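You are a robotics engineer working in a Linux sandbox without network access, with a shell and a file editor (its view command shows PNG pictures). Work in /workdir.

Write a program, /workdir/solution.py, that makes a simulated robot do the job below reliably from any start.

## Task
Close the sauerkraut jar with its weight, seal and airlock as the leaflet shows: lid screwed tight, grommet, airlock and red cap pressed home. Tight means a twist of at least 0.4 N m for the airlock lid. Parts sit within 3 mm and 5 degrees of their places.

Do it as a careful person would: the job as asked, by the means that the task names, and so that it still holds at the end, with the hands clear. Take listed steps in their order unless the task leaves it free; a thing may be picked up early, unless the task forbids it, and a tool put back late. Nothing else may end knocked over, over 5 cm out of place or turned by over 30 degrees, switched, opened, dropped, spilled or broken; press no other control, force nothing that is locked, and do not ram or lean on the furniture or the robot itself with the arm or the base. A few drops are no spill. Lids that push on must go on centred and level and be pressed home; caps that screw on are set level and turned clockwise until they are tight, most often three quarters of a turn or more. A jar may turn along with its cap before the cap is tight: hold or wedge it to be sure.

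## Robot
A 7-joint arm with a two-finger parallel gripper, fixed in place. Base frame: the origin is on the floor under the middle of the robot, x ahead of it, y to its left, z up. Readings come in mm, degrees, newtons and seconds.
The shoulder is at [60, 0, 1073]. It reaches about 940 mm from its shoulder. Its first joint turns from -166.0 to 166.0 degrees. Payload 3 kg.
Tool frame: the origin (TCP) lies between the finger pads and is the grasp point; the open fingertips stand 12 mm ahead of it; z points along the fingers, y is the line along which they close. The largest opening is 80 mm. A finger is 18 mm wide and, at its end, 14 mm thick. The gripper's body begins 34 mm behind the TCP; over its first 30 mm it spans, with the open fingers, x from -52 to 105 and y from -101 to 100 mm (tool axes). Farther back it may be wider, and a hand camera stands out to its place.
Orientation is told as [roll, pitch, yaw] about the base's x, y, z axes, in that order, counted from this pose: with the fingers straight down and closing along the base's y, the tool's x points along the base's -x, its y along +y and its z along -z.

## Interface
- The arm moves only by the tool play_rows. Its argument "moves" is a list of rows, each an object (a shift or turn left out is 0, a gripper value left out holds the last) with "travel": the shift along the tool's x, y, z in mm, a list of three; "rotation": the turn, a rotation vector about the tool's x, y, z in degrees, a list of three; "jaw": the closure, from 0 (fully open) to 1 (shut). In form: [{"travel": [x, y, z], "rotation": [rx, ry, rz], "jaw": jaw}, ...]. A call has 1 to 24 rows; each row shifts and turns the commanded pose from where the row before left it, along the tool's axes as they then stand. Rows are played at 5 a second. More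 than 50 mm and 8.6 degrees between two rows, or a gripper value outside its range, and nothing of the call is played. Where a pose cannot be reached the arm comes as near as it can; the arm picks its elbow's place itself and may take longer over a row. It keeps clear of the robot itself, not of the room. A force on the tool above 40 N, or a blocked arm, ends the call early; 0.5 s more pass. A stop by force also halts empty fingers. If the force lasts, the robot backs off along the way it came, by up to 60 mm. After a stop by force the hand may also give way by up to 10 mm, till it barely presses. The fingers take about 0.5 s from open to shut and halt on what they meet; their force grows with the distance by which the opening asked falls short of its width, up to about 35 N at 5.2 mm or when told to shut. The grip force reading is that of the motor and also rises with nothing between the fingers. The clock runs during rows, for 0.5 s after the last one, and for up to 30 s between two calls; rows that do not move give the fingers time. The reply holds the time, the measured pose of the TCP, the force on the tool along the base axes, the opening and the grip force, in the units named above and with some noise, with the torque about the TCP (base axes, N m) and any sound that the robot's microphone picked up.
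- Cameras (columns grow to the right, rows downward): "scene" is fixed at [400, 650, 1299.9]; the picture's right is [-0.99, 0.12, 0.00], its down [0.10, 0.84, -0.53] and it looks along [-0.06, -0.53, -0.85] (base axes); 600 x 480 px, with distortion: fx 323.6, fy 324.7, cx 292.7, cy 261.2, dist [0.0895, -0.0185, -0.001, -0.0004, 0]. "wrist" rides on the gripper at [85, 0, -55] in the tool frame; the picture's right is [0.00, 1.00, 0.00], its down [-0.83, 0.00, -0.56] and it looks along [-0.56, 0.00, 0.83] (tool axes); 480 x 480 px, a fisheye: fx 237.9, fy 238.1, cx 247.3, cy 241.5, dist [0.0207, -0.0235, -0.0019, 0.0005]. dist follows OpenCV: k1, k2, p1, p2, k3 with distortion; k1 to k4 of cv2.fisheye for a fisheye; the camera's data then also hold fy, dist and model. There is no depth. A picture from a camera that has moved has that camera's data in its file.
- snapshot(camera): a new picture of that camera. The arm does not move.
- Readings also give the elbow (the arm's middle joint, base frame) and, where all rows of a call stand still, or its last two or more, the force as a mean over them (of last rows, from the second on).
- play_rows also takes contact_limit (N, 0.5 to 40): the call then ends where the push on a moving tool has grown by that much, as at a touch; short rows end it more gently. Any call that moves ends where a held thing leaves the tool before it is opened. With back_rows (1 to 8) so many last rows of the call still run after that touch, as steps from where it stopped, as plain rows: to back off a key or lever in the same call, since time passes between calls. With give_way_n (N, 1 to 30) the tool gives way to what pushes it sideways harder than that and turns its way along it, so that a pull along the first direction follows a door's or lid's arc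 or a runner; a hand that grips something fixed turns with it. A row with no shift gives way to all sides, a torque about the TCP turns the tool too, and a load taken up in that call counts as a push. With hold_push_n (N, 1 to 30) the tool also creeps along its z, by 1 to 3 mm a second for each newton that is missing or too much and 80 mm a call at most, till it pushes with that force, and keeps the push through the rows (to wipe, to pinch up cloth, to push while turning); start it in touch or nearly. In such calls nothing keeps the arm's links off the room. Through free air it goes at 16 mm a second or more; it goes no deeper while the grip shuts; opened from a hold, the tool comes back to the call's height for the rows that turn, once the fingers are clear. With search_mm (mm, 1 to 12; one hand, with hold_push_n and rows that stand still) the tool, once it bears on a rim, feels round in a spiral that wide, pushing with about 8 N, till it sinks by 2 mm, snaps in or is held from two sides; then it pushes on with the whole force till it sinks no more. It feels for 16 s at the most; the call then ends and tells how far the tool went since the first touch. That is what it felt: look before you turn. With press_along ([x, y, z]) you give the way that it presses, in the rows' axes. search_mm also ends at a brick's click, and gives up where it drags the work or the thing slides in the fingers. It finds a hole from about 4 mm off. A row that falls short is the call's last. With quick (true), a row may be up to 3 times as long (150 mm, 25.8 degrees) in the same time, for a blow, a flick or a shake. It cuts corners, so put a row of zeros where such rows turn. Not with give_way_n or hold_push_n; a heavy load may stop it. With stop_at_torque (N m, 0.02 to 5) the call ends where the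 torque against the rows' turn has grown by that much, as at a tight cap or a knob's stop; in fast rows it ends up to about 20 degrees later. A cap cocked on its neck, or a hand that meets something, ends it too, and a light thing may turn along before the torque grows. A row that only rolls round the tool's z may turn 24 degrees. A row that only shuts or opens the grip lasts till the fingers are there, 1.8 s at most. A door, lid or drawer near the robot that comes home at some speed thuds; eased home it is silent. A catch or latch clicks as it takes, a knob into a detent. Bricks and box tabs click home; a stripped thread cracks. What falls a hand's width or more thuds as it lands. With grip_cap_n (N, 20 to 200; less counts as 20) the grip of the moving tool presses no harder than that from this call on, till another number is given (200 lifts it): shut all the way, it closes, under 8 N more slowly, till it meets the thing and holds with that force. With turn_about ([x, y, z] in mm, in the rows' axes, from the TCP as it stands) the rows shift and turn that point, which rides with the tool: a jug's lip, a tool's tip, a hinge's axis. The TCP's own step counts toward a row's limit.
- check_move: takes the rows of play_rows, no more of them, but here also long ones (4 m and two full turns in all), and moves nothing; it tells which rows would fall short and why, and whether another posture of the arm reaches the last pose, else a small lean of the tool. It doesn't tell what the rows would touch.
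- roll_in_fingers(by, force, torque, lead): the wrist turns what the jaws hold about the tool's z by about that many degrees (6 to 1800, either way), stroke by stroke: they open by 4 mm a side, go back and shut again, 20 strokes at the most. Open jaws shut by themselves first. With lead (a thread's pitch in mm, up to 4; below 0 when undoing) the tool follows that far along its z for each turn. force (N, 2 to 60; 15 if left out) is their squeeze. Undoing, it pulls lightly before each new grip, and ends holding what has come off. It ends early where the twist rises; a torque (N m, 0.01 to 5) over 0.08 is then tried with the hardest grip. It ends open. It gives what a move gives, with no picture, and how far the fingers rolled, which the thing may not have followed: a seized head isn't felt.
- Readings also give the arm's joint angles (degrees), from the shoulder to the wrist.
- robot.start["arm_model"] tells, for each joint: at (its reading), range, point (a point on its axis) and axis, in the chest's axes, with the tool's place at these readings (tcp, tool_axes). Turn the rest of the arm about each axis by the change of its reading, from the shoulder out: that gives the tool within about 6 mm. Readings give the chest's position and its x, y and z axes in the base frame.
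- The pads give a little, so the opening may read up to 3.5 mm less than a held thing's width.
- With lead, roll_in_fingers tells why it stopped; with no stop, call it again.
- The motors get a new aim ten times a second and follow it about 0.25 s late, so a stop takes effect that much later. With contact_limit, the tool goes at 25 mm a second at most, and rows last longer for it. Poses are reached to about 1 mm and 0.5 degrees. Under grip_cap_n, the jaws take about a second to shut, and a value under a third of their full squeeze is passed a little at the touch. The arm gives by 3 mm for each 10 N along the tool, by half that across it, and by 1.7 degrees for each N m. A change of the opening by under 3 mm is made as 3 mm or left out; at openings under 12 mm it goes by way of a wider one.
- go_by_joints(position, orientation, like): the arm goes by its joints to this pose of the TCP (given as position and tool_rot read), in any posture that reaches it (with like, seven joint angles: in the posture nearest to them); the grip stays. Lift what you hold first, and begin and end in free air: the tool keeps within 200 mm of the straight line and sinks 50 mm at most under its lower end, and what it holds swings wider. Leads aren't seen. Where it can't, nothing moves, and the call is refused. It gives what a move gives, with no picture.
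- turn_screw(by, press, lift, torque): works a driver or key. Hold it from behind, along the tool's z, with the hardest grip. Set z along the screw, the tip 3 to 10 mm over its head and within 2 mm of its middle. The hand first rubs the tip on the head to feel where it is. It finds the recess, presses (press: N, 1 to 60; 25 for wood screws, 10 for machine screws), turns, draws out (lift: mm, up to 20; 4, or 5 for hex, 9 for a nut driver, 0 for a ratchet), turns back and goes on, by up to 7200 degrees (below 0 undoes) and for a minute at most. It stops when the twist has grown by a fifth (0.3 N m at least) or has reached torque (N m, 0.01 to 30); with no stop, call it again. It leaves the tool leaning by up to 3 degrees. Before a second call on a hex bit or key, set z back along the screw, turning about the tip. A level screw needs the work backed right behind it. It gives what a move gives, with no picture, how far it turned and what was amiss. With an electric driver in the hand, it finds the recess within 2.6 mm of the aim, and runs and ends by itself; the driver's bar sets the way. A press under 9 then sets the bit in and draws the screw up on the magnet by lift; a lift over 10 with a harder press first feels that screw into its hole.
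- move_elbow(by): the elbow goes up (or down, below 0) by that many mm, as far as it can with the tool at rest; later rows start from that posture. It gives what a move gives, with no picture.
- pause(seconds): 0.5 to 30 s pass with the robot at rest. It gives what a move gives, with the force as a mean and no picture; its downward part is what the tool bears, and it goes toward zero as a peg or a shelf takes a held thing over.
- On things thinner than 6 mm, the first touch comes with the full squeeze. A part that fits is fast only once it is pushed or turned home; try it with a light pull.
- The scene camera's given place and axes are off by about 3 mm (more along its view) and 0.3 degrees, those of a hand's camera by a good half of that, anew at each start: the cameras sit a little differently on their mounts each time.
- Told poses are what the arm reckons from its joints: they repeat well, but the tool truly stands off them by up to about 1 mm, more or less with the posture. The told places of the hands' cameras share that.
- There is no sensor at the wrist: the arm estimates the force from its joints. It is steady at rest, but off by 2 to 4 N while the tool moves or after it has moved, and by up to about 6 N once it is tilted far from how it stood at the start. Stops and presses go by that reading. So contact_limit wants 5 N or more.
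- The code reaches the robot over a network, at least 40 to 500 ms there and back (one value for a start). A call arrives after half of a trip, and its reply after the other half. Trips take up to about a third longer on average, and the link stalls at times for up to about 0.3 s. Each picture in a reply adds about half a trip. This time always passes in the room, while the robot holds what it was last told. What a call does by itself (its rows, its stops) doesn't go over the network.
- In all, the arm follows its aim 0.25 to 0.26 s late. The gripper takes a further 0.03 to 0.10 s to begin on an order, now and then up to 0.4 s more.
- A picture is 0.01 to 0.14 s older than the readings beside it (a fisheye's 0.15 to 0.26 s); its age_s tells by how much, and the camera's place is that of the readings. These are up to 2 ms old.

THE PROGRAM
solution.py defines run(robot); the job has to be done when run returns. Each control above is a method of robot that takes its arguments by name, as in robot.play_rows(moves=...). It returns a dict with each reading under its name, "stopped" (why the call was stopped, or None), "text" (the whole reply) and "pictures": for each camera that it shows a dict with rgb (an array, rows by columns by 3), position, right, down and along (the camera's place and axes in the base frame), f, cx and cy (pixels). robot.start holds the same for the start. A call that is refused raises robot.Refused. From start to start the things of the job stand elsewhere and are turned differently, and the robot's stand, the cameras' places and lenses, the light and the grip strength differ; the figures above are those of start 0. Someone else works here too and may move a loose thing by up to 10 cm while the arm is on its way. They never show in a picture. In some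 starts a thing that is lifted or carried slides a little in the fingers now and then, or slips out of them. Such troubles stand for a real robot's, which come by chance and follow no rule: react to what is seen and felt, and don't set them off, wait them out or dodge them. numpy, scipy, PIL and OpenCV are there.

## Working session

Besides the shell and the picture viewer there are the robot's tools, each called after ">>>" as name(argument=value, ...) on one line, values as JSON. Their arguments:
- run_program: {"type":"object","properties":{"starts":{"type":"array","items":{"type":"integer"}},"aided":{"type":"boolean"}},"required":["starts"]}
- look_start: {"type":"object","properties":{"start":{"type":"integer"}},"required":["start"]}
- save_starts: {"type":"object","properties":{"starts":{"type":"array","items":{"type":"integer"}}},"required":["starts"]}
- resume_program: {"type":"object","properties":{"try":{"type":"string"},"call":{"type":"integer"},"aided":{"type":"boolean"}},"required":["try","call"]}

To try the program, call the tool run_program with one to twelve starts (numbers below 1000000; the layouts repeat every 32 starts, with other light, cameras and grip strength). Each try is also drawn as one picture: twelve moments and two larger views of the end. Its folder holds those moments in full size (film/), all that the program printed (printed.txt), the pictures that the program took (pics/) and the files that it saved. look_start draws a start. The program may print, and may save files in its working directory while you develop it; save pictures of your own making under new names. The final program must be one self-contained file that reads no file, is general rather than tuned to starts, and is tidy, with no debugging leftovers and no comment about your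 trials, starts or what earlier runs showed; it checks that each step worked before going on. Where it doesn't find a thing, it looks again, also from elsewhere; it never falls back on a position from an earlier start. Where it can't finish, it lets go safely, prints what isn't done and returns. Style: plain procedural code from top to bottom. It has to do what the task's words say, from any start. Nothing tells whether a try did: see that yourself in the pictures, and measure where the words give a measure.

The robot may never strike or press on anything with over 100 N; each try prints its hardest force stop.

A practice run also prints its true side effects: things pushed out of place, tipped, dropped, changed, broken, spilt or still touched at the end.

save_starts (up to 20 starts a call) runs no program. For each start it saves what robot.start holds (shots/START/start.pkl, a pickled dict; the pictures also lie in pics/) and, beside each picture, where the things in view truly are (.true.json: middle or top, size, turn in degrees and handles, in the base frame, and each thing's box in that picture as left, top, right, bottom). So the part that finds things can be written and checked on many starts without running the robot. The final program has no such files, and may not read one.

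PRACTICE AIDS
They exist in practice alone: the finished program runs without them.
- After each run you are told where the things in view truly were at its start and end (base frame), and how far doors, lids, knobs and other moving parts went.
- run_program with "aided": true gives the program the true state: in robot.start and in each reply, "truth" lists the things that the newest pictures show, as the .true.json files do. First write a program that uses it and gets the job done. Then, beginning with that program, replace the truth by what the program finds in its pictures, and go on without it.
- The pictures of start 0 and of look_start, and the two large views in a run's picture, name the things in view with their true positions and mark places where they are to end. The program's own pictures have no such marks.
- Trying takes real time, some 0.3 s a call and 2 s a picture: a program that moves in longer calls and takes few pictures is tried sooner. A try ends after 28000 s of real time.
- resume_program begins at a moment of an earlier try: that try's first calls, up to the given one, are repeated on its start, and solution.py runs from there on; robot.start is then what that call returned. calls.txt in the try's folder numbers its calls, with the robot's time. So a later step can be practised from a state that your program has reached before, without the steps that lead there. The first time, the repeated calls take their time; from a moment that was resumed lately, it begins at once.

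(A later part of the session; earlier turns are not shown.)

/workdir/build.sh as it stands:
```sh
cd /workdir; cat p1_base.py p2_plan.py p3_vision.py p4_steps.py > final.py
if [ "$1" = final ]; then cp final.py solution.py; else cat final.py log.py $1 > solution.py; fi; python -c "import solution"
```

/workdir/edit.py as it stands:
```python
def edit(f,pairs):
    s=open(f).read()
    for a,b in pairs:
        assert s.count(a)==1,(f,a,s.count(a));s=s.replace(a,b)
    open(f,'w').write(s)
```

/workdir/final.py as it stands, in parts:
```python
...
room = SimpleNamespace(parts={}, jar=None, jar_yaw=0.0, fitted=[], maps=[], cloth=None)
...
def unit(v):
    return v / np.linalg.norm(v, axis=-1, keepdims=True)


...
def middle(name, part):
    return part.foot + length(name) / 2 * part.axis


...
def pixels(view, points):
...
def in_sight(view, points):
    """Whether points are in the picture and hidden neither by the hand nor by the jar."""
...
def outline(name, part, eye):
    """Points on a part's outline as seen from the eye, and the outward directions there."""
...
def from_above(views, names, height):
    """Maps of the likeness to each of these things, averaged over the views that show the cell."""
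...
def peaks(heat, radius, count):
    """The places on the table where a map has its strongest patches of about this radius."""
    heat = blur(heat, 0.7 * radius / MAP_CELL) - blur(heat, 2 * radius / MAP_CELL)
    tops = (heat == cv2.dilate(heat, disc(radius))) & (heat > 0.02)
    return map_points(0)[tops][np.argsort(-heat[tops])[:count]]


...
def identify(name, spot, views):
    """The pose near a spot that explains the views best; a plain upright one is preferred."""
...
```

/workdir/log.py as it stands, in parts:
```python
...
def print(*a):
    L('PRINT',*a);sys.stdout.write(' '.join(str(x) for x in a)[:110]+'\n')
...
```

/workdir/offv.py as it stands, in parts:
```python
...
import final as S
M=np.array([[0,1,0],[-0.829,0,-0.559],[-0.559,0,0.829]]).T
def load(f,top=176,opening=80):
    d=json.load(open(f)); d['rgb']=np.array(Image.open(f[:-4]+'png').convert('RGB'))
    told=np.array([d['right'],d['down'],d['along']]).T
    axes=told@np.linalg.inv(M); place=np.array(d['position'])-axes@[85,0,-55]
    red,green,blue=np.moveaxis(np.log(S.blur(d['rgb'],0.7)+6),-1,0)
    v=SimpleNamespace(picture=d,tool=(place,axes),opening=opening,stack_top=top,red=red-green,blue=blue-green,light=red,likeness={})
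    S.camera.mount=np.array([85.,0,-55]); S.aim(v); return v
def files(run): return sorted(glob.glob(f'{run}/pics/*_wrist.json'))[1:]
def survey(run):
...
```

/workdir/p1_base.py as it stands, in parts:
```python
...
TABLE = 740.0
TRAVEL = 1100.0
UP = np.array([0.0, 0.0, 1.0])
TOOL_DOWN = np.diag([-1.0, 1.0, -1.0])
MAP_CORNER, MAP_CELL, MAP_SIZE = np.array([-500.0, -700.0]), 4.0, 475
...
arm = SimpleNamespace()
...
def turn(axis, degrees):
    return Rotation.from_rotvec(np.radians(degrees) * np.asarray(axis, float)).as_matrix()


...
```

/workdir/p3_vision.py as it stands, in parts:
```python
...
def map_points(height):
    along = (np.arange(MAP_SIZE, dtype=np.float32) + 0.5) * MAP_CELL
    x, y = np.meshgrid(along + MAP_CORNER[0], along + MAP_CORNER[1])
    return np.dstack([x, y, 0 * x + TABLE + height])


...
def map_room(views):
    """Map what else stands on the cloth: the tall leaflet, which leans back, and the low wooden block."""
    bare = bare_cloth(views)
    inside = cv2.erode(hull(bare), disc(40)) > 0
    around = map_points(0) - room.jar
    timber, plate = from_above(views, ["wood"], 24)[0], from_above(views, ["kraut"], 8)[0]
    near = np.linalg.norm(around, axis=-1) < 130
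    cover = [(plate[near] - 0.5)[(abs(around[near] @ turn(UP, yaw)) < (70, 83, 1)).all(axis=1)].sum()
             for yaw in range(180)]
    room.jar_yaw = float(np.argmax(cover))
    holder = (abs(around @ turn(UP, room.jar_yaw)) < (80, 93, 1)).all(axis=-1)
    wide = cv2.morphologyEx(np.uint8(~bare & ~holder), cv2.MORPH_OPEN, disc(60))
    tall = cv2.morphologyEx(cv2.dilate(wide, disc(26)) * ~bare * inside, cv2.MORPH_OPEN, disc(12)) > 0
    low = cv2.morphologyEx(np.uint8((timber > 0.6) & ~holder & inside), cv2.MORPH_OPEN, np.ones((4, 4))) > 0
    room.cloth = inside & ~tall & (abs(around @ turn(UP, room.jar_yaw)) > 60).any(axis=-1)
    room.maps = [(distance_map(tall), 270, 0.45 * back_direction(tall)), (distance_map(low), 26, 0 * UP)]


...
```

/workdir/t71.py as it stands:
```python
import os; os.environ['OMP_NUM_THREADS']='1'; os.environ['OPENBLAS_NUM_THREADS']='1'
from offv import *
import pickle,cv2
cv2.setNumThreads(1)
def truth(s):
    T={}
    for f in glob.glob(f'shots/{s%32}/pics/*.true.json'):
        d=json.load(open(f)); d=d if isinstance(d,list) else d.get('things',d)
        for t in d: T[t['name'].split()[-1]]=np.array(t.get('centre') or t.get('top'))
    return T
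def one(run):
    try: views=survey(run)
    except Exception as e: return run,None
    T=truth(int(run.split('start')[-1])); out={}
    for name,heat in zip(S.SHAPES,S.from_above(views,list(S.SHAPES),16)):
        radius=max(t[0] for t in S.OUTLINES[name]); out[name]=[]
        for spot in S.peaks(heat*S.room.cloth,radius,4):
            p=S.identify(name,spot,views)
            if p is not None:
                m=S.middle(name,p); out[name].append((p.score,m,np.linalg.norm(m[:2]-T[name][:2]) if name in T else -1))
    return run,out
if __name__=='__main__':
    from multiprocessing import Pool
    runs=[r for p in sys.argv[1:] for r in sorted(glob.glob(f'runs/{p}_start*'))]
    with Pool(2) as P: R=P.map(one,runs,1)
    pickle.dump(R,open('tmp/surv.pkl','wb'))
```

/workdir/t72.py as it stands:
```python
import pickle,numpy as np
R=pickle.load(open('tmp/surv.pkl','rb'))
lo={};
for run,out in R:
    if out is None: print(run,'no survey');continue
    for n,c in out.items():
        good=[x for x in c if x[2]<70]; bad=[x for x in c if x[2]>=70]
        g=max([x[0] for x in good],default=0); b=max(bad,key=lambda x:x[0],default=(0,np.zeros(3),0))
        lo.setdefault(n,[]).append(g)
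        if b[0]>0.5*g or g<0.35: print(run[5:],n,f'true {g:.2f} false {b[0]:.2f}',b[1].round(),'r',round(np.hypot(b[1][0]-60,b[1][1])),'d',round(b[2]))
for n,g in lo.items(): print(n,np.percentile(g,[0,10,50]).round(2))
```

```bash
cd /workdir; cat > t73.py <<'EOF'
from offv import *
import cv2
tiles=[]
for run,p in (('072_start76006',(904,548,750)),('059_start30031',(1069,-146,751)),('072_start73027',(1044,-129,752)),('063_start35035',(939,605,752)),('059_start21026',(1221,259,752)),('059_start26027',(1007,-295,751))):
    V=[load(f) for f in files('runs/'+run)[:11]]; p=np.array(p,float)
    V=sorted([v for v in V if S.in_sight(v,p)],key=lambda v:np.linalg.norm(v.eye-p))[:1]
    for v in V:
        u=S.pixels(v,p[None,None])[0,0]; im=v.picture['rgb'].copy(); cv2.circle(im,tuple(int(x) for x in u),14,(0,255,0),1); tiles.append(im)
Image.fromarray(np.vstack([np.hstack(tiles[:3]),np.hstack(tiles[3:6])])).save('tmp/m.png')
EOF
python t73.py
```

```text
Traceback (most recent call last):
  File "/workdir/t73.py", line 9, in <module>
    Image.fromarray(np.vstack([np.hstack(tiles[:3]),np.hstack(tiles[3:6])])).save('tmp/m.png')
                                                    ~~~~~~~~~^^^^^^^^^^^^
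ValueError: need at least one array to concatenate
```

View /workdir/tmp/m.png

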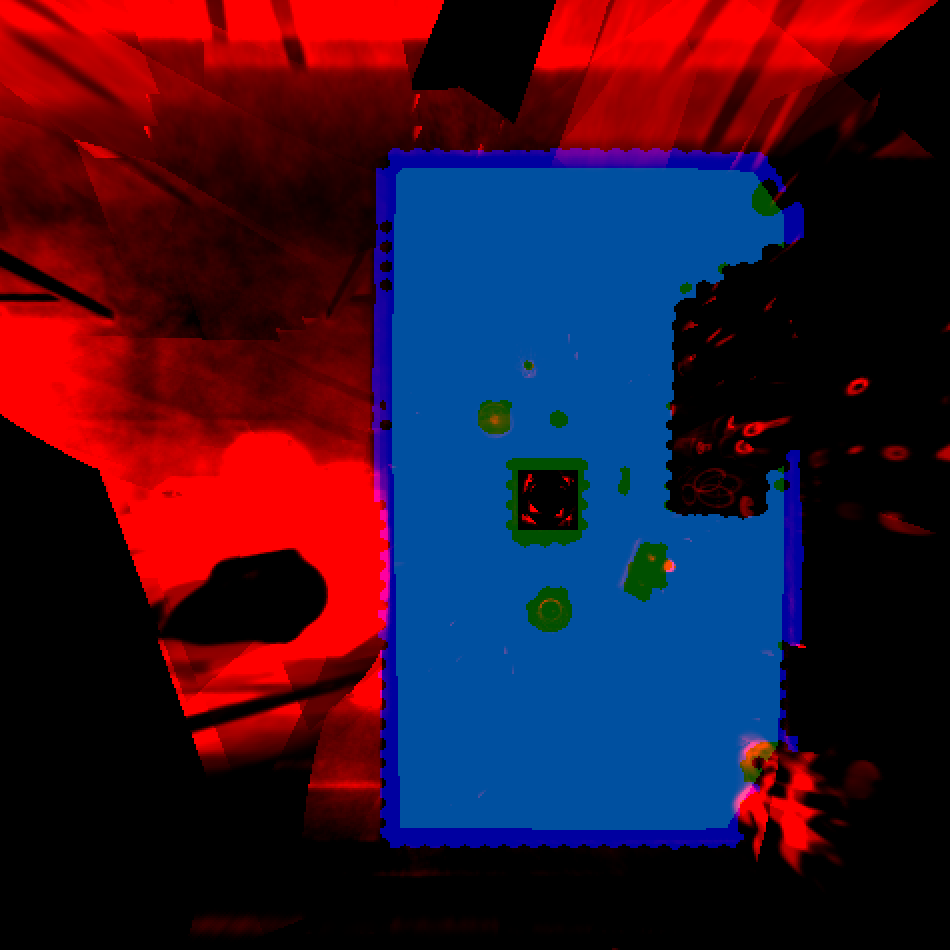

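```bash
cd /workdir; cat > t73.py <<'EOF'
from offv import *
import cv2
tiles=[]
for run,p in (('072_start76006',(904,548,750)),('059_start30031',(1069,-146,751)),('072_start73027',(1044,-129,752)),('063_start35035',(939,605,752)),('059_start21026',(1221,259,752)),('059_start26027',(1007,-295,751))):
    V=[load(f) for f in files('runs/'+run)[:11]]; p=np.array(p,float)
    print(run,[int(S.in_sight(v,p)) for v in V],[int(S.in_sight(v,p+[0,0,5])) for v in V])
    V=sorted([v for v in V if S.unit(p-v.eye)@v.axes[:,2]>0.55],key=lambda v:np.linalg.norm(v.eye-p))[:1]
    for v in V:
        u=S.pixels(v,p[None,None])[0,0]; im=v.picture['rgb'].copy(); cv2.circle(im,tuple(int(x) for x in u),14,(0,255,0),1); tiles.append(im)
print(len(tiles))
Image.fromarray(np.vstack([np.hstack(tiles[:3]),np.hstack(tiles[3:6])])).save('tmp/m.png')
EOF
python t73.py
```

```text
072_start76006 [0, 0, 0, 0, 0, 0, 0, 0, 0, 0, 0] [0, 0, 0, 0, 0, 0, 0, 0, 0, 0, 0]
059_start30031 [0, 0, 0, 0, 0, 0, 0, 0, 0, 0, 0] [0, 0, 0, 0, 0, 0, 0, 0, 0, 0, 0]
072_start73027 [0, 0, 0, 0, 0, 1, 0, 0, 0, 0, 0] [0, 0, 0, 0, 0, 1, 0, 0, 0, 0, 0]
063_start35035 [0, 0, 0, 0, 0, 0, 0, 0, 0, 0, 0] [0, 0, 0, 0, 0, 0, 0, 0, 0, 0, 0]
059_start21026 [1, 1, 1, 0, 0, 1, 0, 0, 0, 0, 0] [1, 1, 1, 0, 0, 1, 0, 0, 0, 0, 0]
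059_start26027 [1, 1, 0, 0, 0, 0, 0, 0, 1, 0, 0] [1, 1, 0, 0, 0, 0, 0, 0, 1, 0, 0]
6
```

View /workdir/tmp/m.png

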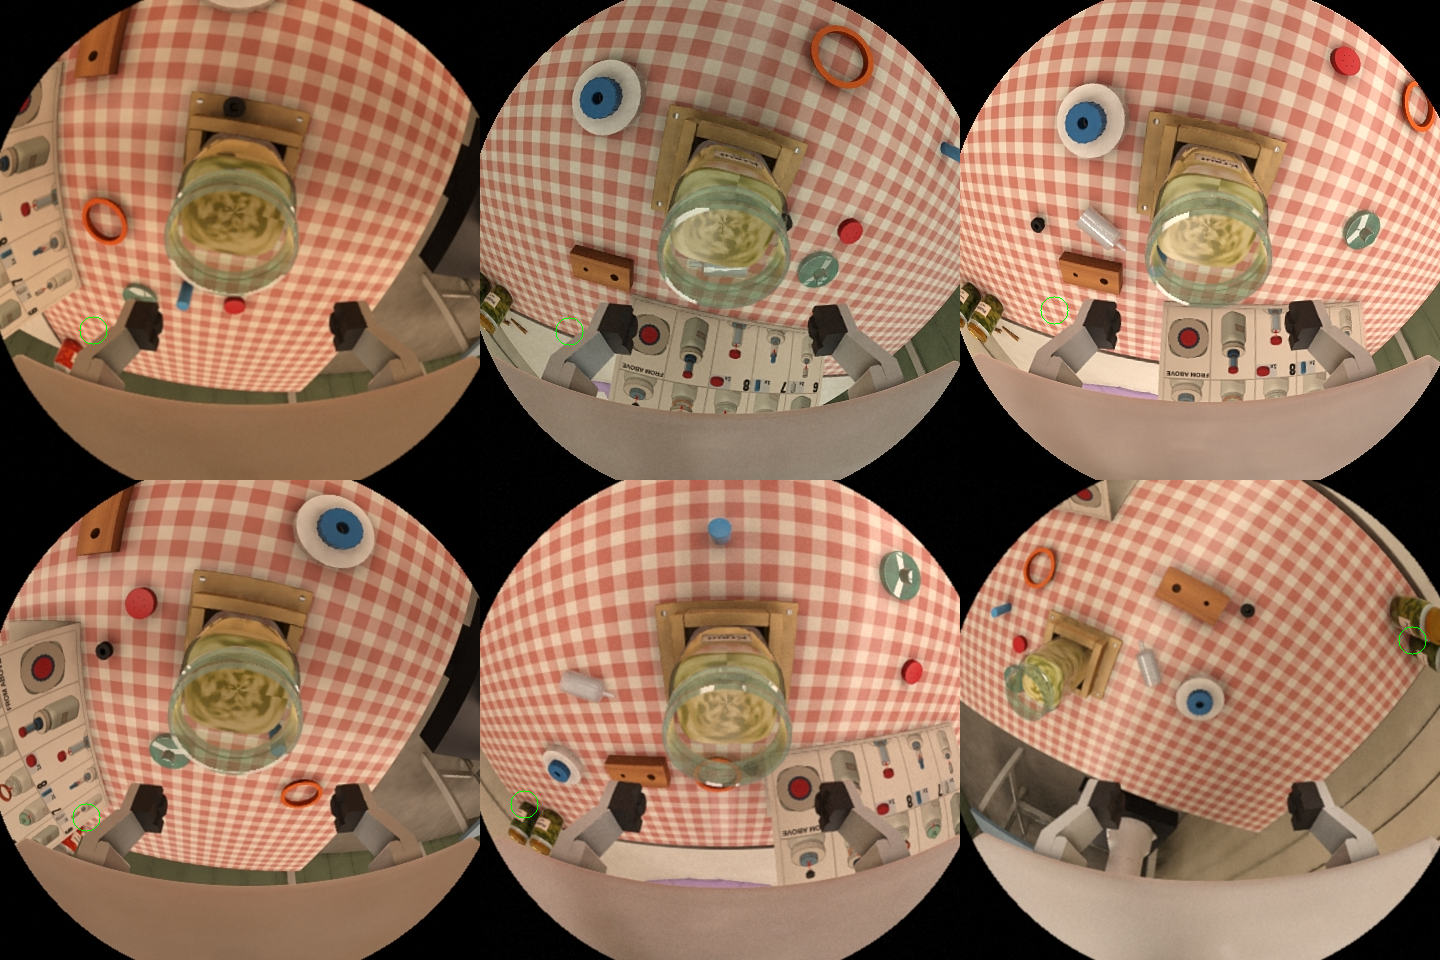

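```bash
cd /workdir; cat > t74.py <<'EOF'
from offv import *
import cv2
np.set_printoptions(precision=1,suppress=True)
tiles=[]
for run in ('072_start76006','072_start73027','063_start35035'):
    views=survey('runs/'+run); print(run,len(views),S.room.jar)
    heat=S.from_above(views,['grommet'],16)[0]
    for spot in S.peaks(heat*S.room.cloth,12,4):
        p=S.identify('grommet',spot,views)
        idx=[i for i,v in enumerate(views) if S.in_sight(v,spot+15*S.UP)]
        print(spot,idx,None if p is None else (round(p.score,2),S.middle('grommet',p),p.axis))
        if p is not None and p.score>0.5 and np.hypot(spot[0]-60,spot[1])>950:
            for i in idx[:2]:
                v=views[i]; im=v.picture['rgb'].copy(); pts,_=S.outline('grommet',p,v.eye)
                u=S.pixels(v,pts[None])[0]; c=u.mean(axis=0).astype(int); cv2.circle(im,tuple(int(x) for x in c),16,(0,255,0),1); tiles.append(im)
print(len(tiles))
Image.fromarray(np.hstack(tiles[:4])).save('tmp/m.png')
EOF
python t74.py
```

```text
072_start76006 11 [595.6 100.4 740. ]
[610.  26. 740.] [2, 3, 5, 6, 7, 8, 9] (np.float64(0.66), array([612.5,  28. , 757. ]), array([0., 0., 1.]))
[ 986. -482.  740.] [2, 3, 5, 8] (np.float64(0.41), array([ 996.3, -503.2,  751. ]), array([0.2, 0.8, 0.5]))
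[1002. -398.  740.] [2, 3, 5, 8] (np.float64(0.37), array([1006.7, -402.3,  750.9]), array([-0.7, -0.5,  0.5]))
[894. 550. 740.] [1] (np.float64(0.96), array([903.7, 548.3, 749.7]), array([0., 0., 1.]))
072_start73027 11 [694.1 147.9 740. ]
[ 810. -106.  740.] [0, 1, 4, 5, 7, 8, 9, 10] (np.float64(0.93), array([ 811. , -106.1,  749.6]), array([0., 0., 1.]))
[1074. -458.  740.] [0, 1] (np.float64(0.57), array([1090.1, -483. ,  752.5]), array([-0.1,  1. ,  0. ]))
[1086. -346.  740.] [0, 1, 5] (np.float64(0.47), array([1103.8, -354.9,  751.3]), array([-0.8, -0.4,  0.5]))
[1046. -122.  740.] [1] (np.float64(0.97), array([1043.9, -128.5,  752.1]), array([ 1. , -0.1,  0. ]))
063_start35035 11 [594.8 101.  740. ]
[774. 126. 740.] [0, 1, 2, 4, 6, 7, 8, 9, 10] (np.float64(0.93), array([777.1, 128. , 748.9]), array([0., 0., 1.]))
[ 994. -486.  740.] [0, 1, 5] (np.float64(0.41), array([ 997.6, -501.9,  751.1]), array([0.2, 0.8, 0.5]))
[ 998. -398.  740.] [0, 1, 5, 8] (np.float64(0.39), array([1008.6, -400.4,  751.1]), array([-0.6, -0.6,  0.5]))
[930. 610. 740.] [2] (np.float64(0.66), array([939.1, 605.4, 752.1]), array([-0.2, -1. ,  0. ]))
5
```

View /workdir/tmp/m.png

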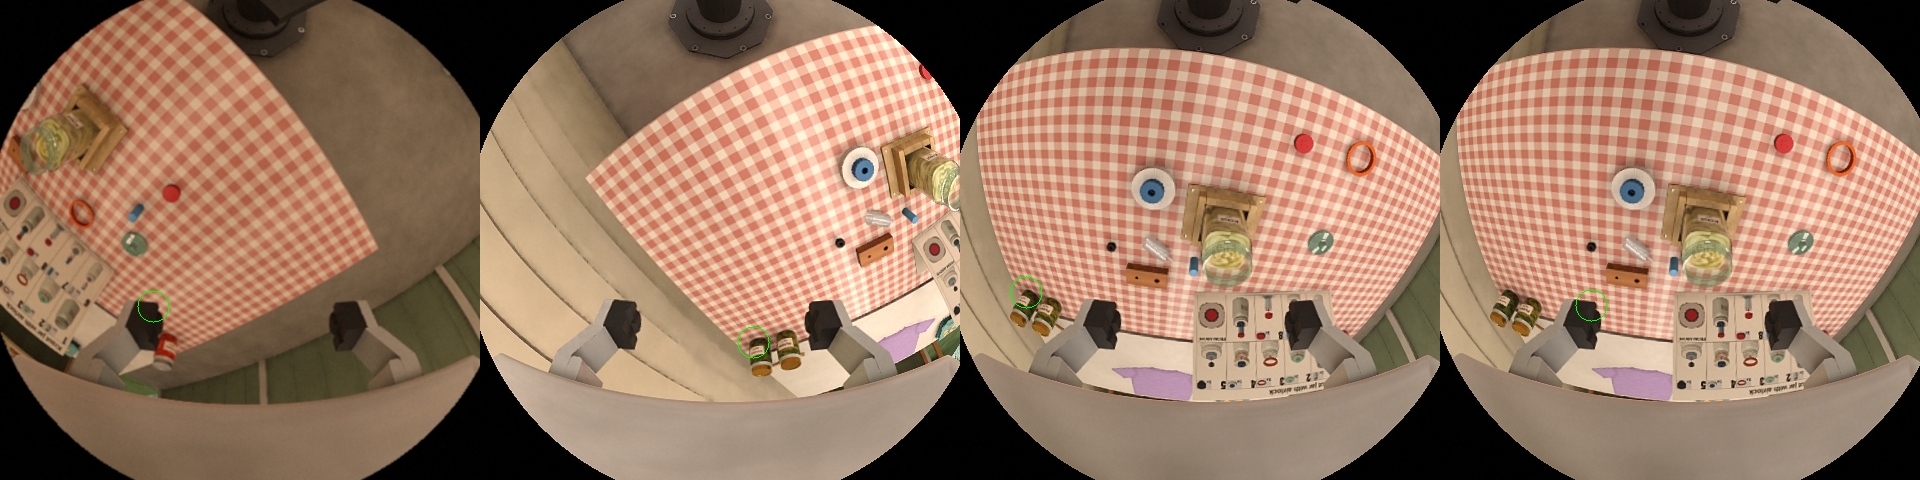

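```bash
cd /workdir; python - <<'EOF'
from edit import edit
edit('p1_base.py',[("TRAVEL = 1100.0\n","TRAVEL = 1100.0\nREACH = 940.0\n")])
edit('p3_vision.py',[('''    room.cloth = inside & ~tall & (abs(around @ turn(UP, room.jar_yaw)) > 60).any(axis=-1)
''','''    within_reach = np.linalg.norm((map_points(0) - arm.points[0])[..., :2], axis=-1) < REACH
    room.cloth = inside & within_reach & ~tall & (abs(around @ turn(UP, room.jar_yaw)) > 60).any(axis=-1)
''')])
edit('offv.py',[("M=np.array","S.arm.points=np.array([[60.,0,1073]])\nM=np.array")])
EOF
sh build.sh final; time timeout 570 python t71.py 058 059 063 072; python t72.py
```

```text
058_start10259 body true 0.63 false 0.33 [768. 259. 781.] r 754 d 107
runs/063_start41006 no survey
072_start77031 grommet true 0.33 false 0.03 [493. 359. 750.] r 562 d 453
weight [0.47 0.64 0.74]
seal [0.75 0.79 0.84]
lid [0.78 0.79 0.85]
grommet [0.33 0.72 0.86]
body [0.36 0.55 0.72]
float [0.6  0.71 0.81]
cap [0.57 0.63 0.79]
real	7m21.876s
user	13m37.638s
sys	0m28.101s
```

```bash
cd /workdir; cp solution.py tmp/final_073.py; awk 'length>120' solution.py | wc -l; python -c "
print([ (81000+1000*k)//32*32+32+l for k,l in enumerate([7,11,12,13,14,15,16,17,18,19,20,21])])
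print([ (93000+1000*k)//32*32+32+l for k,l in enumerate([22,23,24,25,26,27,28,29,30,31,6,14])])"
```

```text
0
[81031, 82027, 83020, 84045, 85038, 86031, 87024, 88049, 89042, 90035, 91028, 92053]
[93046, 94039, 95032, 96057, 97050, 98043, 99036, 100061, 101054, 102047, 103014, 104046]
```

>>> run_program(starts=[81031,82027,83020,84045,85038,86031,87024,88049,89042,90035,91028,92053])

```text
start 81031: the program ran to its end; ended at 792 s after 469 calls; force stops 0; side effects: none; picture: runs/073_start81031/film.png
truly, at the start (base frame, mm): glass pickling weight middle [488.0, 362.0, 758.0], turned -52.0 degrees; jar seal middle [725.0, 331.0, 746.0], turned -151.0 degrees; airlock float middle [556.0, 469.0, 765.0], turned 106.0 degrees; airlock lid middle [602.0, -20.0, 758.0], turned -36.0 degrees; rubber grommet middle [840.0, 68.0, 749.0], turned -86.0 degrees; airlock body middle [746.0, 223.0, 757.0], turned -94.0 degrees; airlock cap middle [617.0, 361.0, 746.0], turned -1.0 degrees; sauerkraut jar middle [595.0, 200.0, 832.0], turned -90.0 degrees
truly, at the end (base frame, mm): glass pickling weight middle [595.0, 200.0, 884.0], turned -71.0 degrees; airlock lid middle [595.0, 200.0, 921.0], turned 147.0 degrees; rubber grommet middle [595.0, 200.0, 940.0], turned -72.0 degrees; airlock body middle [595.0, 200.0, 974.0], turned -34.0 degrees; airlock cap middle [595.0, 200.0, 1013.0], turned -1.0 degrees; sauerkraut jar middle [595.0, 200.0, 832.0], turned -95.0 degrees; drying block middle [790.0, 61.0, 752.0], turned -110.0 degrees
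weight: seen 1.4 mm from its place
seal: seen 0.1 mm from its place
lid: tight at 0.92 N m
lid: seen 0.3 mm from its place
grommet: seen 0.3 mm from its place
body: seen 1.0 mm from its place
float: seen 0.5 mm from its place
cap: seen 0.2 mm from its place
The jar is closed

start 82027: the program ran to its end; ended at 1196 s after 642 calls; force stops 0; side effects: none; picture: runs/073_start82027/film.png
truly, at the start (base frame, mm): glass pickling weight middle [471.0, 451.0, 758.0], turned 31.0 degrees; jar seal middle [737.0, 443.0, 746.0], turned 40.0 degrees; airlock float middle [631.0, 510.0, 765.0], turned -11.0 degrees; airlock lid middle [632.0, 36.0, 758.0], turned 179.0 degrees; rubber grommet middle [819.0, 49.0, 749.0], turned 68.0 degrees; airlock body middle [654.0, 157.0, 757.0], turned 41.0 degrees; airlock cap middle [564.0, 448.0, 746.0], turned -150.0 degrees
truly, at the end (base frame, mm): glass pickling weight middle [595.0, 299.0, 884.0], turned 14.0 degrees; airlock lid middle [595.0, 300.0, 921.0], turned 8.0 degrees; airlock body middle [595.0, 300.0, 974.0], turned 132.0 degrees; airlock cap middle [595.0, 300.0, 1013.0], turned -165.0 degrees; sauerkraut jar middle [595.0, 300.0, 832.0], turned -95.0 degrees
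Trouble with the weight: the weight has moved
weight: seen 1.5 mm from its place
seal: seen 0.3 mm from its place
Trouble with the lid: stopped in row 7: the held thing left the tool; the commanded pose is now the measured one
While backing off: the lid slipped out of the fingers
lid: tight at 0.84 N m
lid: seen 0.4 mm from its place
grommet: seen 0.9 mm from its place
Trouble with the body: the body did not go in
Trouble with the body: stopped in row 6: the held thing left the tool; the commanded pose is now the measured one
body: seen 1.0 mm from its place
float: seen 0.4 mm from its place
cap: seen 0.4 mm from its place
The jar is closed

start 83020: the program ran to its end; ended at 764 s after 476 calls; force stops 0; side effects: none; picture: runs/073_start83020/film.png
truly, at the start (base frame, mm): glass pickling weight middle [596.0, 369.0, 758.0], turned -170.0 degrees; jar seal middle [791.0, 367.0, 746.0], turned -167.0 degrees; airlock float middle [716.0, 108.0, 765.0], turned 86.0 degrees; airlock lid middle [651.0, -135.0, 758.0], turned 143.0 degrees; rubber grommet middle [810.0, 195.0, 749.0], turned -168.0 degrees; airlock body middle [672.0, 249.0, 757.0], turned 153.0 degrees; airlock cap middle [783.0, 86.0, 746.0], turned 80.0 degrees; sauerkraut jar middle [595.0, 50.0, 832.0], turned -90.0 degrees
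truly, at the end (base frame, mm): glass pickling weight middle [593.0, 50.0, 884.0], turned 157.0 degrees; airlock lid middle [595.0, 50.0, 921.0], turned -35.0 degrees; rubber grommet middle [595.0, 50.0, 940.0], turned -178.0 degrees; airlock body middle [595.0, 50.0, 974.0], turned -55.0 degrees; airlock cap middle [595.0, 50.0, 1013.0], turned 110.0 degrees; sauerkraut jar middle [595.0, 50.0, 832.0], turned -93.0 degrees
weight: seen 1.3 mm from its place
seal: seen 0.4 mm from its place
lid: tight at 1.33 N m
lid: seen 0.9 mm from its place
grommet: seen 1.0 mm from its place
body: seen 1.2 mm from its place
float: seen 1.1 mm from its place
cap: seen 0.9 mm from its place
The jar is closed

start 84045: the program ran to its end; ended at 710 s after 451 calls; force stops 0; side effects: none; picture: runs/073_start84045/film.png
truly, at the start (base frame, mm): glass pickling weight middle [592.0, 241.0, 758.0], turned 88.0 degrees; jar seal middle [768.0, 60.0, 746.0], turned 131.0 degrees; airlock float middle [390.0, 134.0, 765.0], turned 67.0 degrees; airlock lid middle [665.0, -94.0, 758.0], turned 83.0 degrees; rubber grommet middle [768.0, 191.0, 749.0], turned -164.0 degrees; airlock body middle [698.0, -221.0, 757.0], turned -26.0 degrees; airlock cap middle [684.0, 283.0, 746.0], turned -114.0 degrees; sauerkraut jar middle [595.0, 50.0, 832.0], turned -90.0 degrees
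truly, at the end (base frame, mm): glass pickling weight middle [595.0, 50.0, 884.0], turned 69.0 degrees; airlock lid middle [595.0, 50.0, 921.0], turned -94.0 degrees; rubber grommet middle [595.0, 50.0, 941.0], turned 175.0 degrees; airlock body middle [595.0, 50.0, 974.0], turned -70.0 degrees; airlock cap middle [595.0, 50.0, 1013.0], turned -144.0 degrees; sauerkraut jar middle [595.0, 50.0, 832.0], turned -95.0 degrees
weight: seen 1.1 mm from its place
seal: seen 0.4 mm from its place
lid: tight at 1.46 N m
lid: seen 0.6 mm from its place
grommet: seen 0.4 mm from its place
body: seen 0.8 mm from its place
float: seen 0.6 mm from its place
cap: seen 0.5 mm from its place
The jar is closed

start 85038: the program ran to its end; ended at 1099 s after 573 calls; force stops 0; side effects: none; picture: runs/073_start85038/film.png
truly, at the start (base frame, mm): glass pickling weight middle [8.0, 681.0, 758.0], turned -169.0 degrees; jar seal middle [143.0, 551.0, 746.0], turned -59.0 degrees; airlock float middle [243.0, 770.0, 765.0], turned -74.0 degrees; airlock lid middle [362.0, 796.0, 758.0], turned 176.0 degrees; rubber grommet middle [237.0, 631.0, 749.0], turned -41.0 degrees; airlock body middle [500.0, 652.0, 757.0], turned -166.0 degrees; airlock cap middle [171.0, 797.0, 746.0], turned -91.0 degrees; sauerkraut jar middle [350.0, 645.0, 832.0], turned 0.0 degrees
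truly, at the end (base frame, mm): airlock lid middle [350.0, 645.0, 921.0], turned -14.0 degrees; airlock body middle [350.0, 645.0, 974.0], turned 148.0 degrees; airlock cap middle [350.0, 645.0, 1013.0], turned -117.0 degrees; sauerkraut jar middle [350.0, 645.0, 832.0], turned -4.0 degrees
weight: seen 1.9 mm from its place
seal: seen 0.4 mm from its place
Trouble with the lid: the fingers met something on their way to the lid
lid: tight at 0.92 N m
lid: seen 0.6 mm from its place
grommet: seen 0.1 mm from its place
body: seen 0.4 mm from its place
float: seen 1.0 mm from its place
cap: seen 0.3 mm from its place
The jar is closed

start 86031: the program ran to its end; ended at 991 s after 494 calls; force stops 0; side effects: none; picture: runs/073_start86031/film.png
truly, at the start (base frame, mm): glass pickling weight middle [700.0, 337.0, 758.0], turned 92.0 degrees; jar seal middle [402.0, 236.0, 746.0], turned 73.0 degrees; airlock float middle [422.0, 466.0, 765.0], turned 166.0 degrees; airlock lid middle [527.0, -13.0, 758.0], turned 98.0 degrees; rubber grommet middle [633.0, 242.0, 749.0], turned 113.0 degrees; airlock body middle [725.0, 175.0, 757.0], turned -77.0 degrees; airlock cap middle [619.0, 353.0, 746.0], turned 4.0 degrees; sauerkraut jar middle [595.0, 150.0, 832.0], turned -90.0 degrees
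truly, at the end (base frame, mm): glass pickling weight middle [595.0, 149.0, 884.0], turned 74.0 degrees; airlock lid middle [595.0, 150.0, 921.0], turned 42.0 degrees; rubber grommet middle [595.0, 150.0, 940.0], turned 52.0 degrees; airlock body middle [595.0, 150.0, 974.0], turned -34.0 degrees; airlock cap middle [595.0, 150.0, 1013.0], turned -26.0 degrees; sauerkraut jar middle [595.0, 150.0, 832.0], turned -95.0 degrees
weight: seen 1.1 mm from its place
seal: seen 0.5 mm from its place
lid: tight at 0.89 N m
lid: seen 0.3 mm from its place
grommet: seen 1.3 mm from its place
body: seen 0.9 mm from its place
float: seen 0.5 mm from its place
cap: seen 0.2 mm from its place
The jar is closed

start 87024: the program ran to its end; ended at 1134 s after 687 calls; force stops 0; side effects: none; picture: runs/073_start87024/film.png
truly, at the start (base frame, mm): glass pickling weight middle [746.0, 169.0, 758.0], turned -142.0 degrees; jar seal middle [732.0, 295.0, 746.0], turned 164.0 degrees; airlock float middle [829.0, 308.0, 765.0], turned 165.0 degrees; airlock lid middle [591.0, -74.0, 758.0], turned -105.0 degrees; rubber grommet middle [864.0, -23.0, 749.0], turned 175.0 degrees; airlock body middle [790.0, 57.0, 757.0], turned -152.0 degrees; airlock cap middle [587.0, 346.0, 746.0], turned -95.0 degrees
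truly, at the end (base frame, mm): glass pickling weight middle [595.0, 100.0, 884.0], turned -148.0 degrees; airlock lid middle [595.0, 100.0, 921.0], turned 75.0 degrees; rubber grommet middle [595.0, 100.0, 941.0], turned 120.0 degrees; airlock body middle [595.0, 100.0, 974.0], turned -48.0 degrees; airlock cap middle [595.0, 100.0, 1013.0], turned -138.0 degrees; sauerkraut jar middle [595.0, 100.0, 832.0], turned -94.0 degrees
Trouble with the weight: stopped in row 6: the held thing left the tool; the commanded pose is now the measured one
Trouble with the weight: stopped in row 6: the held thing left the tool; the commanded pose is now the measured one
weight: seen 1.2 mm from its place
seal: seen 0.3 mm from its place
lid: tight at 0.86 N m
lid: seen 0.8 mm from its place
grommet: seen 0.4 mm from its place
body: seen 0.5 mm from its place
float: seen 0.6 mm from its place
Trouble with the cap: stopped in row 4: the held thing left the tool; the commanded pose is now the measured one
cap: seen 0.3 mm from its place
The jar is closed

start 88049: the program ran to its end; ended at 920 s after 580 calls; force stops 0; side effects: none; picture: runs/073_start88049/film.png
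truly, at the start (base frame, mm): glass pickling weight middle [439.0, 172.0, 758.0], turned -64.0 degrees; jar seal middle [805.0, 74.0, 746.0], turned -26.0 degrees; airlock float middle [744.0, 222.0, 765.0], turned 72.0 degrees; airlock lid middle [550.0, -82.0, 758.0], turned -69.0 degrees; rubber grommet middle [835.0, -172.0, 749.0], turned 87.0 degrees; airlock body middle [683.0, 50.0, 757.0], turned 93.0 degrees; airlock cap middle [526.0, 265.0, 746.0], turned 164.0 degrees; sauerkraut jar middle [595.0, 100.0, 832.0], turned -90.0 degrees
truly, at the end (base frame, mm): glass pickling weight middle [594.0, 100.0, 884.0], turned -73.0 degrees; airlock lid middle [595.0, 100.0, 921.0], turned 115.0 degrees; rubber grommet middle [595.0, 100.0, 940.0], turned 100.0 degrees; airlock body middle [595.0, 100.0, 974.0], turned 99.0 degrees; airlock cap middle [595.0, 100.0, 1013.0], turned 150.0 degrees; sauerkraut jar middle [595.0, 100.0, 832.0], turned -95.0 degrees
weight: seen 2.0 mm from its place
seal: seen 0.4 mm from its place
Trouble with the lid: stopped in row 5: the held thing left the tool; the commanded pose is now the measured one
lid: tight at 0.81 N m
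lid: seen 0.6 mm from its place
Trouble with the grommet: the grommet has moved
grommet: seen 0.2 mm from its place
body: seen 1.2 mm from its place
float: seen 0.1 mm from its place
cap: seen 0.5 mm from its place
The jar is closed

start 89042: the program ran to its end; ended at 843 s after 498 calls; force stops 0; side effects: none; picture: runs/073_start89042/film.png
truly, at the start (base frame, mm): glass pickling weight middle [441.0, 93.0, 758.0], turned 73.0 degrees; jar seal middle [762.0, 302.0, 746.0], turned 95.0 degrees; airlock float middle [570.0, 226.0, 765.0], turned -22.0 degrees; airlock lid middle [816.0, 30.0, 758.0], turned 171.0 degrees; rubber grommet middle [770.0, 172.0, 749.0], turned -23.0 degrees; airlock body middle [689.0, -230.0, 757.0], turned -138.0 degrees; airlock cap middle [799.0, 205.0, 746.0], turned 90.0 degrees; sauerkraut jar middle [645.0, 0.0, 832.0], turned -90.0 degrees
truly, at the end (base frame, mm): glass pickling weight middle [645.0, 0.0, 884.0], turned 114.0 degrees; airlock lid middle [645.0, 0.0, 921.0], turned -34.0 degrees; rubber grommet middle [645.0, 0.0, 941.0], turned -46.0 degrees; airlock body middle [645.0, 0.0, 974.0], turned -81.0 degrees; airlock cap middle [645.0, 0.0, 1013.0], turned 75.0 degrees; sauerkraut jar middle [645.0, 0.0, 832.0], turned -95.0 degrees
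weight: seen 1.0 mm from its place
seal: seen 0.1 mm from its place
lid: tight at 1.06 N m
lid: seen 0.3 mm from its place
grommet: seen 0.4 mm from its place
body: seen 0.7 mm from its place
float: seen 1.0 mm from its place
cap: seen 0.4 mm from its place
The jar is closed

start 90035: the program ran to its end; ended at 776 s after 473 calls; force stops 0; side effects: none; picture: runs/073_start90035/film.png
truly, at the start (base frame, mm): glass pickling weight middle [559.0, 218.0, 758.0], turned 52.0 degrees; jar seal middle [764.0, 55.0, 746.0], turned -17.0 degrees; airlock float middle [769.0, 256.0, 765.0], turned 38.0 degrees; airlock lid middle [533.0, -171.0, 758.0], turned 26.0 degrees; rubber grommet middle [801.0, 93.0, 750.0], turned 78.0 degrees; airlock body middle [732.0, 159.0, 757.0], turned -23.0 degrees; airlock cap middle [653.0, 302.0, 746.0], turned -121.0 degrees; sauerkraut jar middle [595.0, 50.0, 832.0], turned -90.0 degrees
truly, at the end (base frame, mm): glass pickling weight middle [595.0, 50.0, 884.0], turned 32.0 degrees; airlock lid middle [595.0, 50.0, 921.0], turned -135.0 degrees; rubber grommet middle [595.0, 50.0, 941.0], turned 72.0 degrees; airlock body middle [595.0, 50.0, 974.0], turned -84.0 degrees; airlock cap middle [595.0, 50.0, 1013.0], turned -137.0 degrees; sauerkraut jar middle [595.0, 50.0, 832.0], turned -95.0 degrees
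weight: seen 0.9 mm from its place
seal: seen 0.3 mm from its place
lid: tight at 0.83 N m
lid: seen 0.8 mm from its place
grommet: seen 0.5 mm from its place
body: seen 0.7 mm from its place
float: seen 0.9 mm from its place
cap: seen 0.5 mm from its place
The jar is closed

start 91028: the program ran to its end; ended at 792 s after 486 calls; force stops 0; side effects: none; picture: runs/073_start91028/film.png
truly, at the start (base frame, mm): glass pickling weight middle [588.0, 478.0, 758.0], turned -117.0 degrees; jar seal middle [649.0, 355.0, 746.0], turned 44.0 degrees; airlock float middle [492.0, 372.0, 765.0], turned 58.0 degrees; airlock lid middle [591.0, -43.0, 758.0], turned 130.0 degrees; rubber grommet middle [739.0, 77.0, 749.0], turned -50.0 degrees; airlock body middle [784.0, 243.0, 757.0], turned 41.0 degrees; airlock cap middle [804.0, 335.0, 746.0], turned 67.0 degrees; sauerkraut jar middle [595.0, 150.0, 832.0], turned -90.0 degrees
truly, at the end (base frame, mm): glass pickling weight middle [596.0, 150.0, 884.0], turned -151.0 degrees; airlock lid middle [595.0, 150.0, 921.0], turned -43.0 degrees; airlock body middle [595.0, 150.0, 974.0], turned 89.0 degrees; airlock cap middle [595.0, 150.0, 1013.0], turned 52.0 degrees; sauerkraut jar middle [595.0, 150.0, 832.0], turned -95.0 degrees
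weight: seen 1.1 mm from its place
seal: seen 0.3 mm from its place
lid: tight at 0.88 N m
lid: seen 0.3 mm from its place
grommet: seen 0.6 mm from its place
body: seen 1.1 mm from its place
float: seen 1.1 mm from its place
cap: seen 0.5 mm from its place
The jar is closed

start 92053: the program ran to its end; ended at 1114 s after 698 calls; force stops 1, the hardest at 40 N; side effects: none; picture: runs/073_start92053/film.png
truly, at the start (base frame, mm): glass pickling weight middle [449.0, 324.0, 758.0], turned 180.0 degrees; jar seal middle [624.0, 445.0, 746.0], turned 25.0 degrees; airlock float middle [708.0, 197.0, 765.0], turned -24.0 degrees; airlock lid middle [594.0, -12.0, 758.0], turned -123.0 degrees; rubber grommet middle [852.0, 45.0, 749.0], turned 10.0 degrees; airlock body middle [786.0, 241.0, 757.0], turned -131.0 degrees; airlock cap middle [744.0, 327.0, 746.0], turned -101.0 degrees
truly, at the end (base frame, mm): glass pickling weight middle [595.0, 199.0, 884.0], turned 164.0 degrees; airlock lid middle [595.0, 200.0, 921.0], turned 60.0 degrees; rubber grommet middle [595.0, 200.0, 940.0], turned 5.0 degrees; airlock body middle [595.0, 200.0, 974.0], turned -41.0 degrees; airlock cap middle [595.0, 200.0, 1013.0], turned -101.0 degrees; sauerkraut jar middle [595.0, 200.0, 832.0], turned -94.0 degrees
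Trouble with the weight: stopped in row 5: the held thing left the tool; the commanded pose is now the measured one
weight: seen 1.5 mm from its place
Trouble with the seal: stopped in row 5: the held thing left the tool; the commanded pose is now the measured one
Trouble with the seal: stopped in row 7: the held thing left the tool; the commanded pose is now the measured one
Trouble with the seal: stopped in row 5: the held thing left the tool; the commanded pose is now the measured one
Trouble with the seal: stopped in row 14: the held thing left the tool; the commanded pose is now the measured one
Trouble with the seal: stopped in row 24: the held thing left the tool; the commanded pose is now the measured one
seal: seen 0.3 mm from its place
Trouble with the lid: the lid has moved
lid: tight at 0.80 N m
lid: seen 0.8 mm from its place
grommet: seen 0.9 mm from its place
body: seen 1.3 mm from its place
float: seen 0.6 mm from its place
cap: seen 0.6 mm from its place
The jar is closed
```

```bash
cd /workdir; awk '{print $1,$2,$4,$5,$6,$7,$8}' runs/073_start92053/calls.txt | grep -v "play_rows *$" | grep -v pause | sed -n '1,75p' | tr '\n' ';'; echo; tail -3 runs/073_start92053/calls.txt
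```

```text
5 5.7 snapshot    ;9 10.2 snapshot    ;13 14.5 snapshot    ;17 19.7 snapshot    ;22 29.9 snapshot    ;25 34.1 snapshot    ;28 38.2 snapshot    ;31 42.3 snapshot    ;33 47.0 go_by_joints    ;36 48.9 snapshot    ;40 52.9 snapshot    ;44 57.0 snapshot    ;49 76.2 snapshot    ;55 86.7 snapshot    ;62 99.3 snapshot    ;66 103.7 snapshot    ;76 117.0 snapshot    ;81 125.9 snapshot    ;87 133.9 snapshot    ;93 145.3 snapshot    ;100 160.2 snapshot    ;112 177.7 snapshot    ;118 187.3 snapshot    ;125 200.4 snapshot    ;131 212.0 snapshot    ;139 228.9 snapshot    ;150 245.8 snapshot    ;156 257.2 snapshot    ;163 269.2 snapshot    ;169 281.3 snapshot    ;177 297.9 snapshot    ;188 314.7 snapshot    ;194 325.2 snapshot    ;201 339.7 snapshot    ;213 362.0 snapshot    ;219 373.4 snapshot    ;226 385.1 snapshot    ;232 396.6 snapshot    ;240 414.5 snapshot    ;255 446.2 snapshot    ;261 457.8 snapshot    ;268 470.2 snapshot    ;277 484.1 snapshot    ;289 498.6 snapshot    ;294 507.4 snapshot    ;300 515.4 snapshot    ;306 527.0 snapshot    ;313 539.8 snapshot    ;320 549.0 snapshot    ;326 560.3 snapshot    ;333 572.5 snapshot    ;339 583.8 snapshot    ;346 600.1 snapshot    ;350 605.1 snapshot    ;357 615.1 snapshot    ;369 630.1 snapshot    ;374 638.0 snapshot    ;439 718.3 snapshot    ;444 726.9 snapshot    ;450 734.9 snapshot    ;456 746.9 snapshot    ;463 758.4 snapshot    ;467 763.1 snapshot    ;474 773.0 snapshot    ;486 787.7 snapshot    ;491 796.5 snapshot    ;509 821.9 snapshot    ;514 830.8 snapshot    ;520 838.3 snapshot    ;526 850.0 snapshot    ;533 861.1 snapshot    ;554 899.7 snapshot    ;559 908.8 snapshot    ;575 930.1 snapshot    ;580 938.6 snapshot    ;
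696 1113.1 s play_rows
697 1114.1 s pause
698 1114.2 s snapshot
```

View /workdir/runs/073_start92053/film.png

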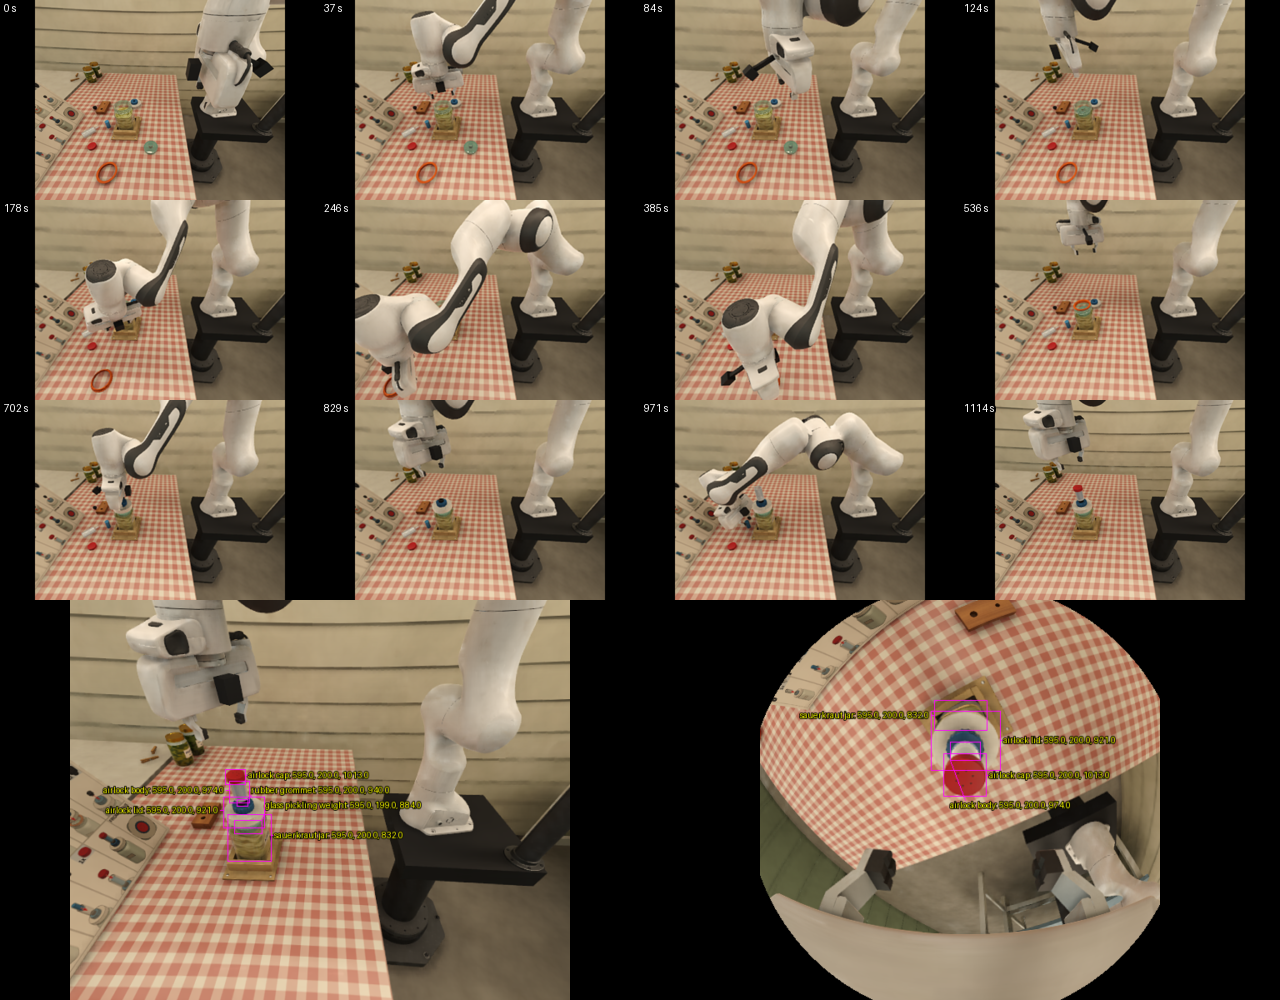

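```bash
cd /workdir; cat > snaps.py <<'EOF'
# snaps.py run first last [size] : montage of the wrist pictures number first..last with their calls
import glob,json,sys
from PIL import Image,ImageDraw
run='runs/'+sys.argv[1];a,b=int(sys.argv[2]),int(sys.argv[3]);w=int(sys.argv[4]) if len(sys.argv)>4 else 480
calls=[l.split() for l in open(run+'/calls.txt')]
snaps=[c for c in calls if c[3]=='snapshot']
pics=sorted(glob.glob(run+'/pics/*_wrist.json'),key=lambda f:int(f.split('/')[-1].split('_')[0]))[1:]
sel=list(zip(snaps,pics))[a:b];n=1920//w
W=Image.new('RGB',(w*n,w*((len(sel)+n-1)//n)))
for k,(c,p) in enumerate(sel):
    d=json.load(open(p)); print(a+k,c[0],c[1],[round(x) for x in d['position']],end='; ')
    im=Image.open(p[:-4]+'png').convert('RGB').resize((w,w));ImageDraw.Draw(im).text((5,5),f'{a+k} call {c[0]}')
    W.paste(im,(w*(k%n),w*(k//n)))
W.save('tmp/m.png')
EOF
python snaps.py 073_start92053 22 52 320
```

```text
22 125 200.4 [711, 430, 914]; 23 131 212.0 [552, 473, 913]; 24 139 228.9 [551, 414, 820]; 25 150 245.8 [564, 428, 914]; 26 156 257.2 [722, 471, 913]; 27 163 269.2 [771, 488, 930]; 28 169 281.3 [624, 424, 885]; 29 177 297.9 [686, 389, 818]; 30 188 314.7 [669, 382, 885]; 31 194 325.2 [770, 489, 929]; 32 201 339.7 [679, 420, 821]; 33 213 362.0 [424, 404, 912]; 34 219 373.4 [466, 564, 913]; 35 226 385.1 [593, 522, 914]; 36 232 396.6 [478, 406, 914]; 37 240 414.5 [609, 427, 818]; 38 255 446.2 [412, 418, 914]; 39 261 457.8 [296, 534, 914]; 40 268 470.2 [246, 552, 856]; 41 277 484.1 [562, 287, 1015]; 42 289 498.6 [522, 243, 1080]; 43 294 507.4 [637, 126, 1080]; 44 300 515.4 [593, -97, 926]; 45 306 527.0 [550, 63, 926]; 46 313 539.8 [550, 61, 874]; 47 320 549.0 [552, 61, 926]; 48 326 560.3 [594, -97, 926]; 49 333 572.5 [540, -34, 926]; 50 339 583.8 [496, 125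, 926]; 51 346 600.1 [480, -10, 874]; 
```

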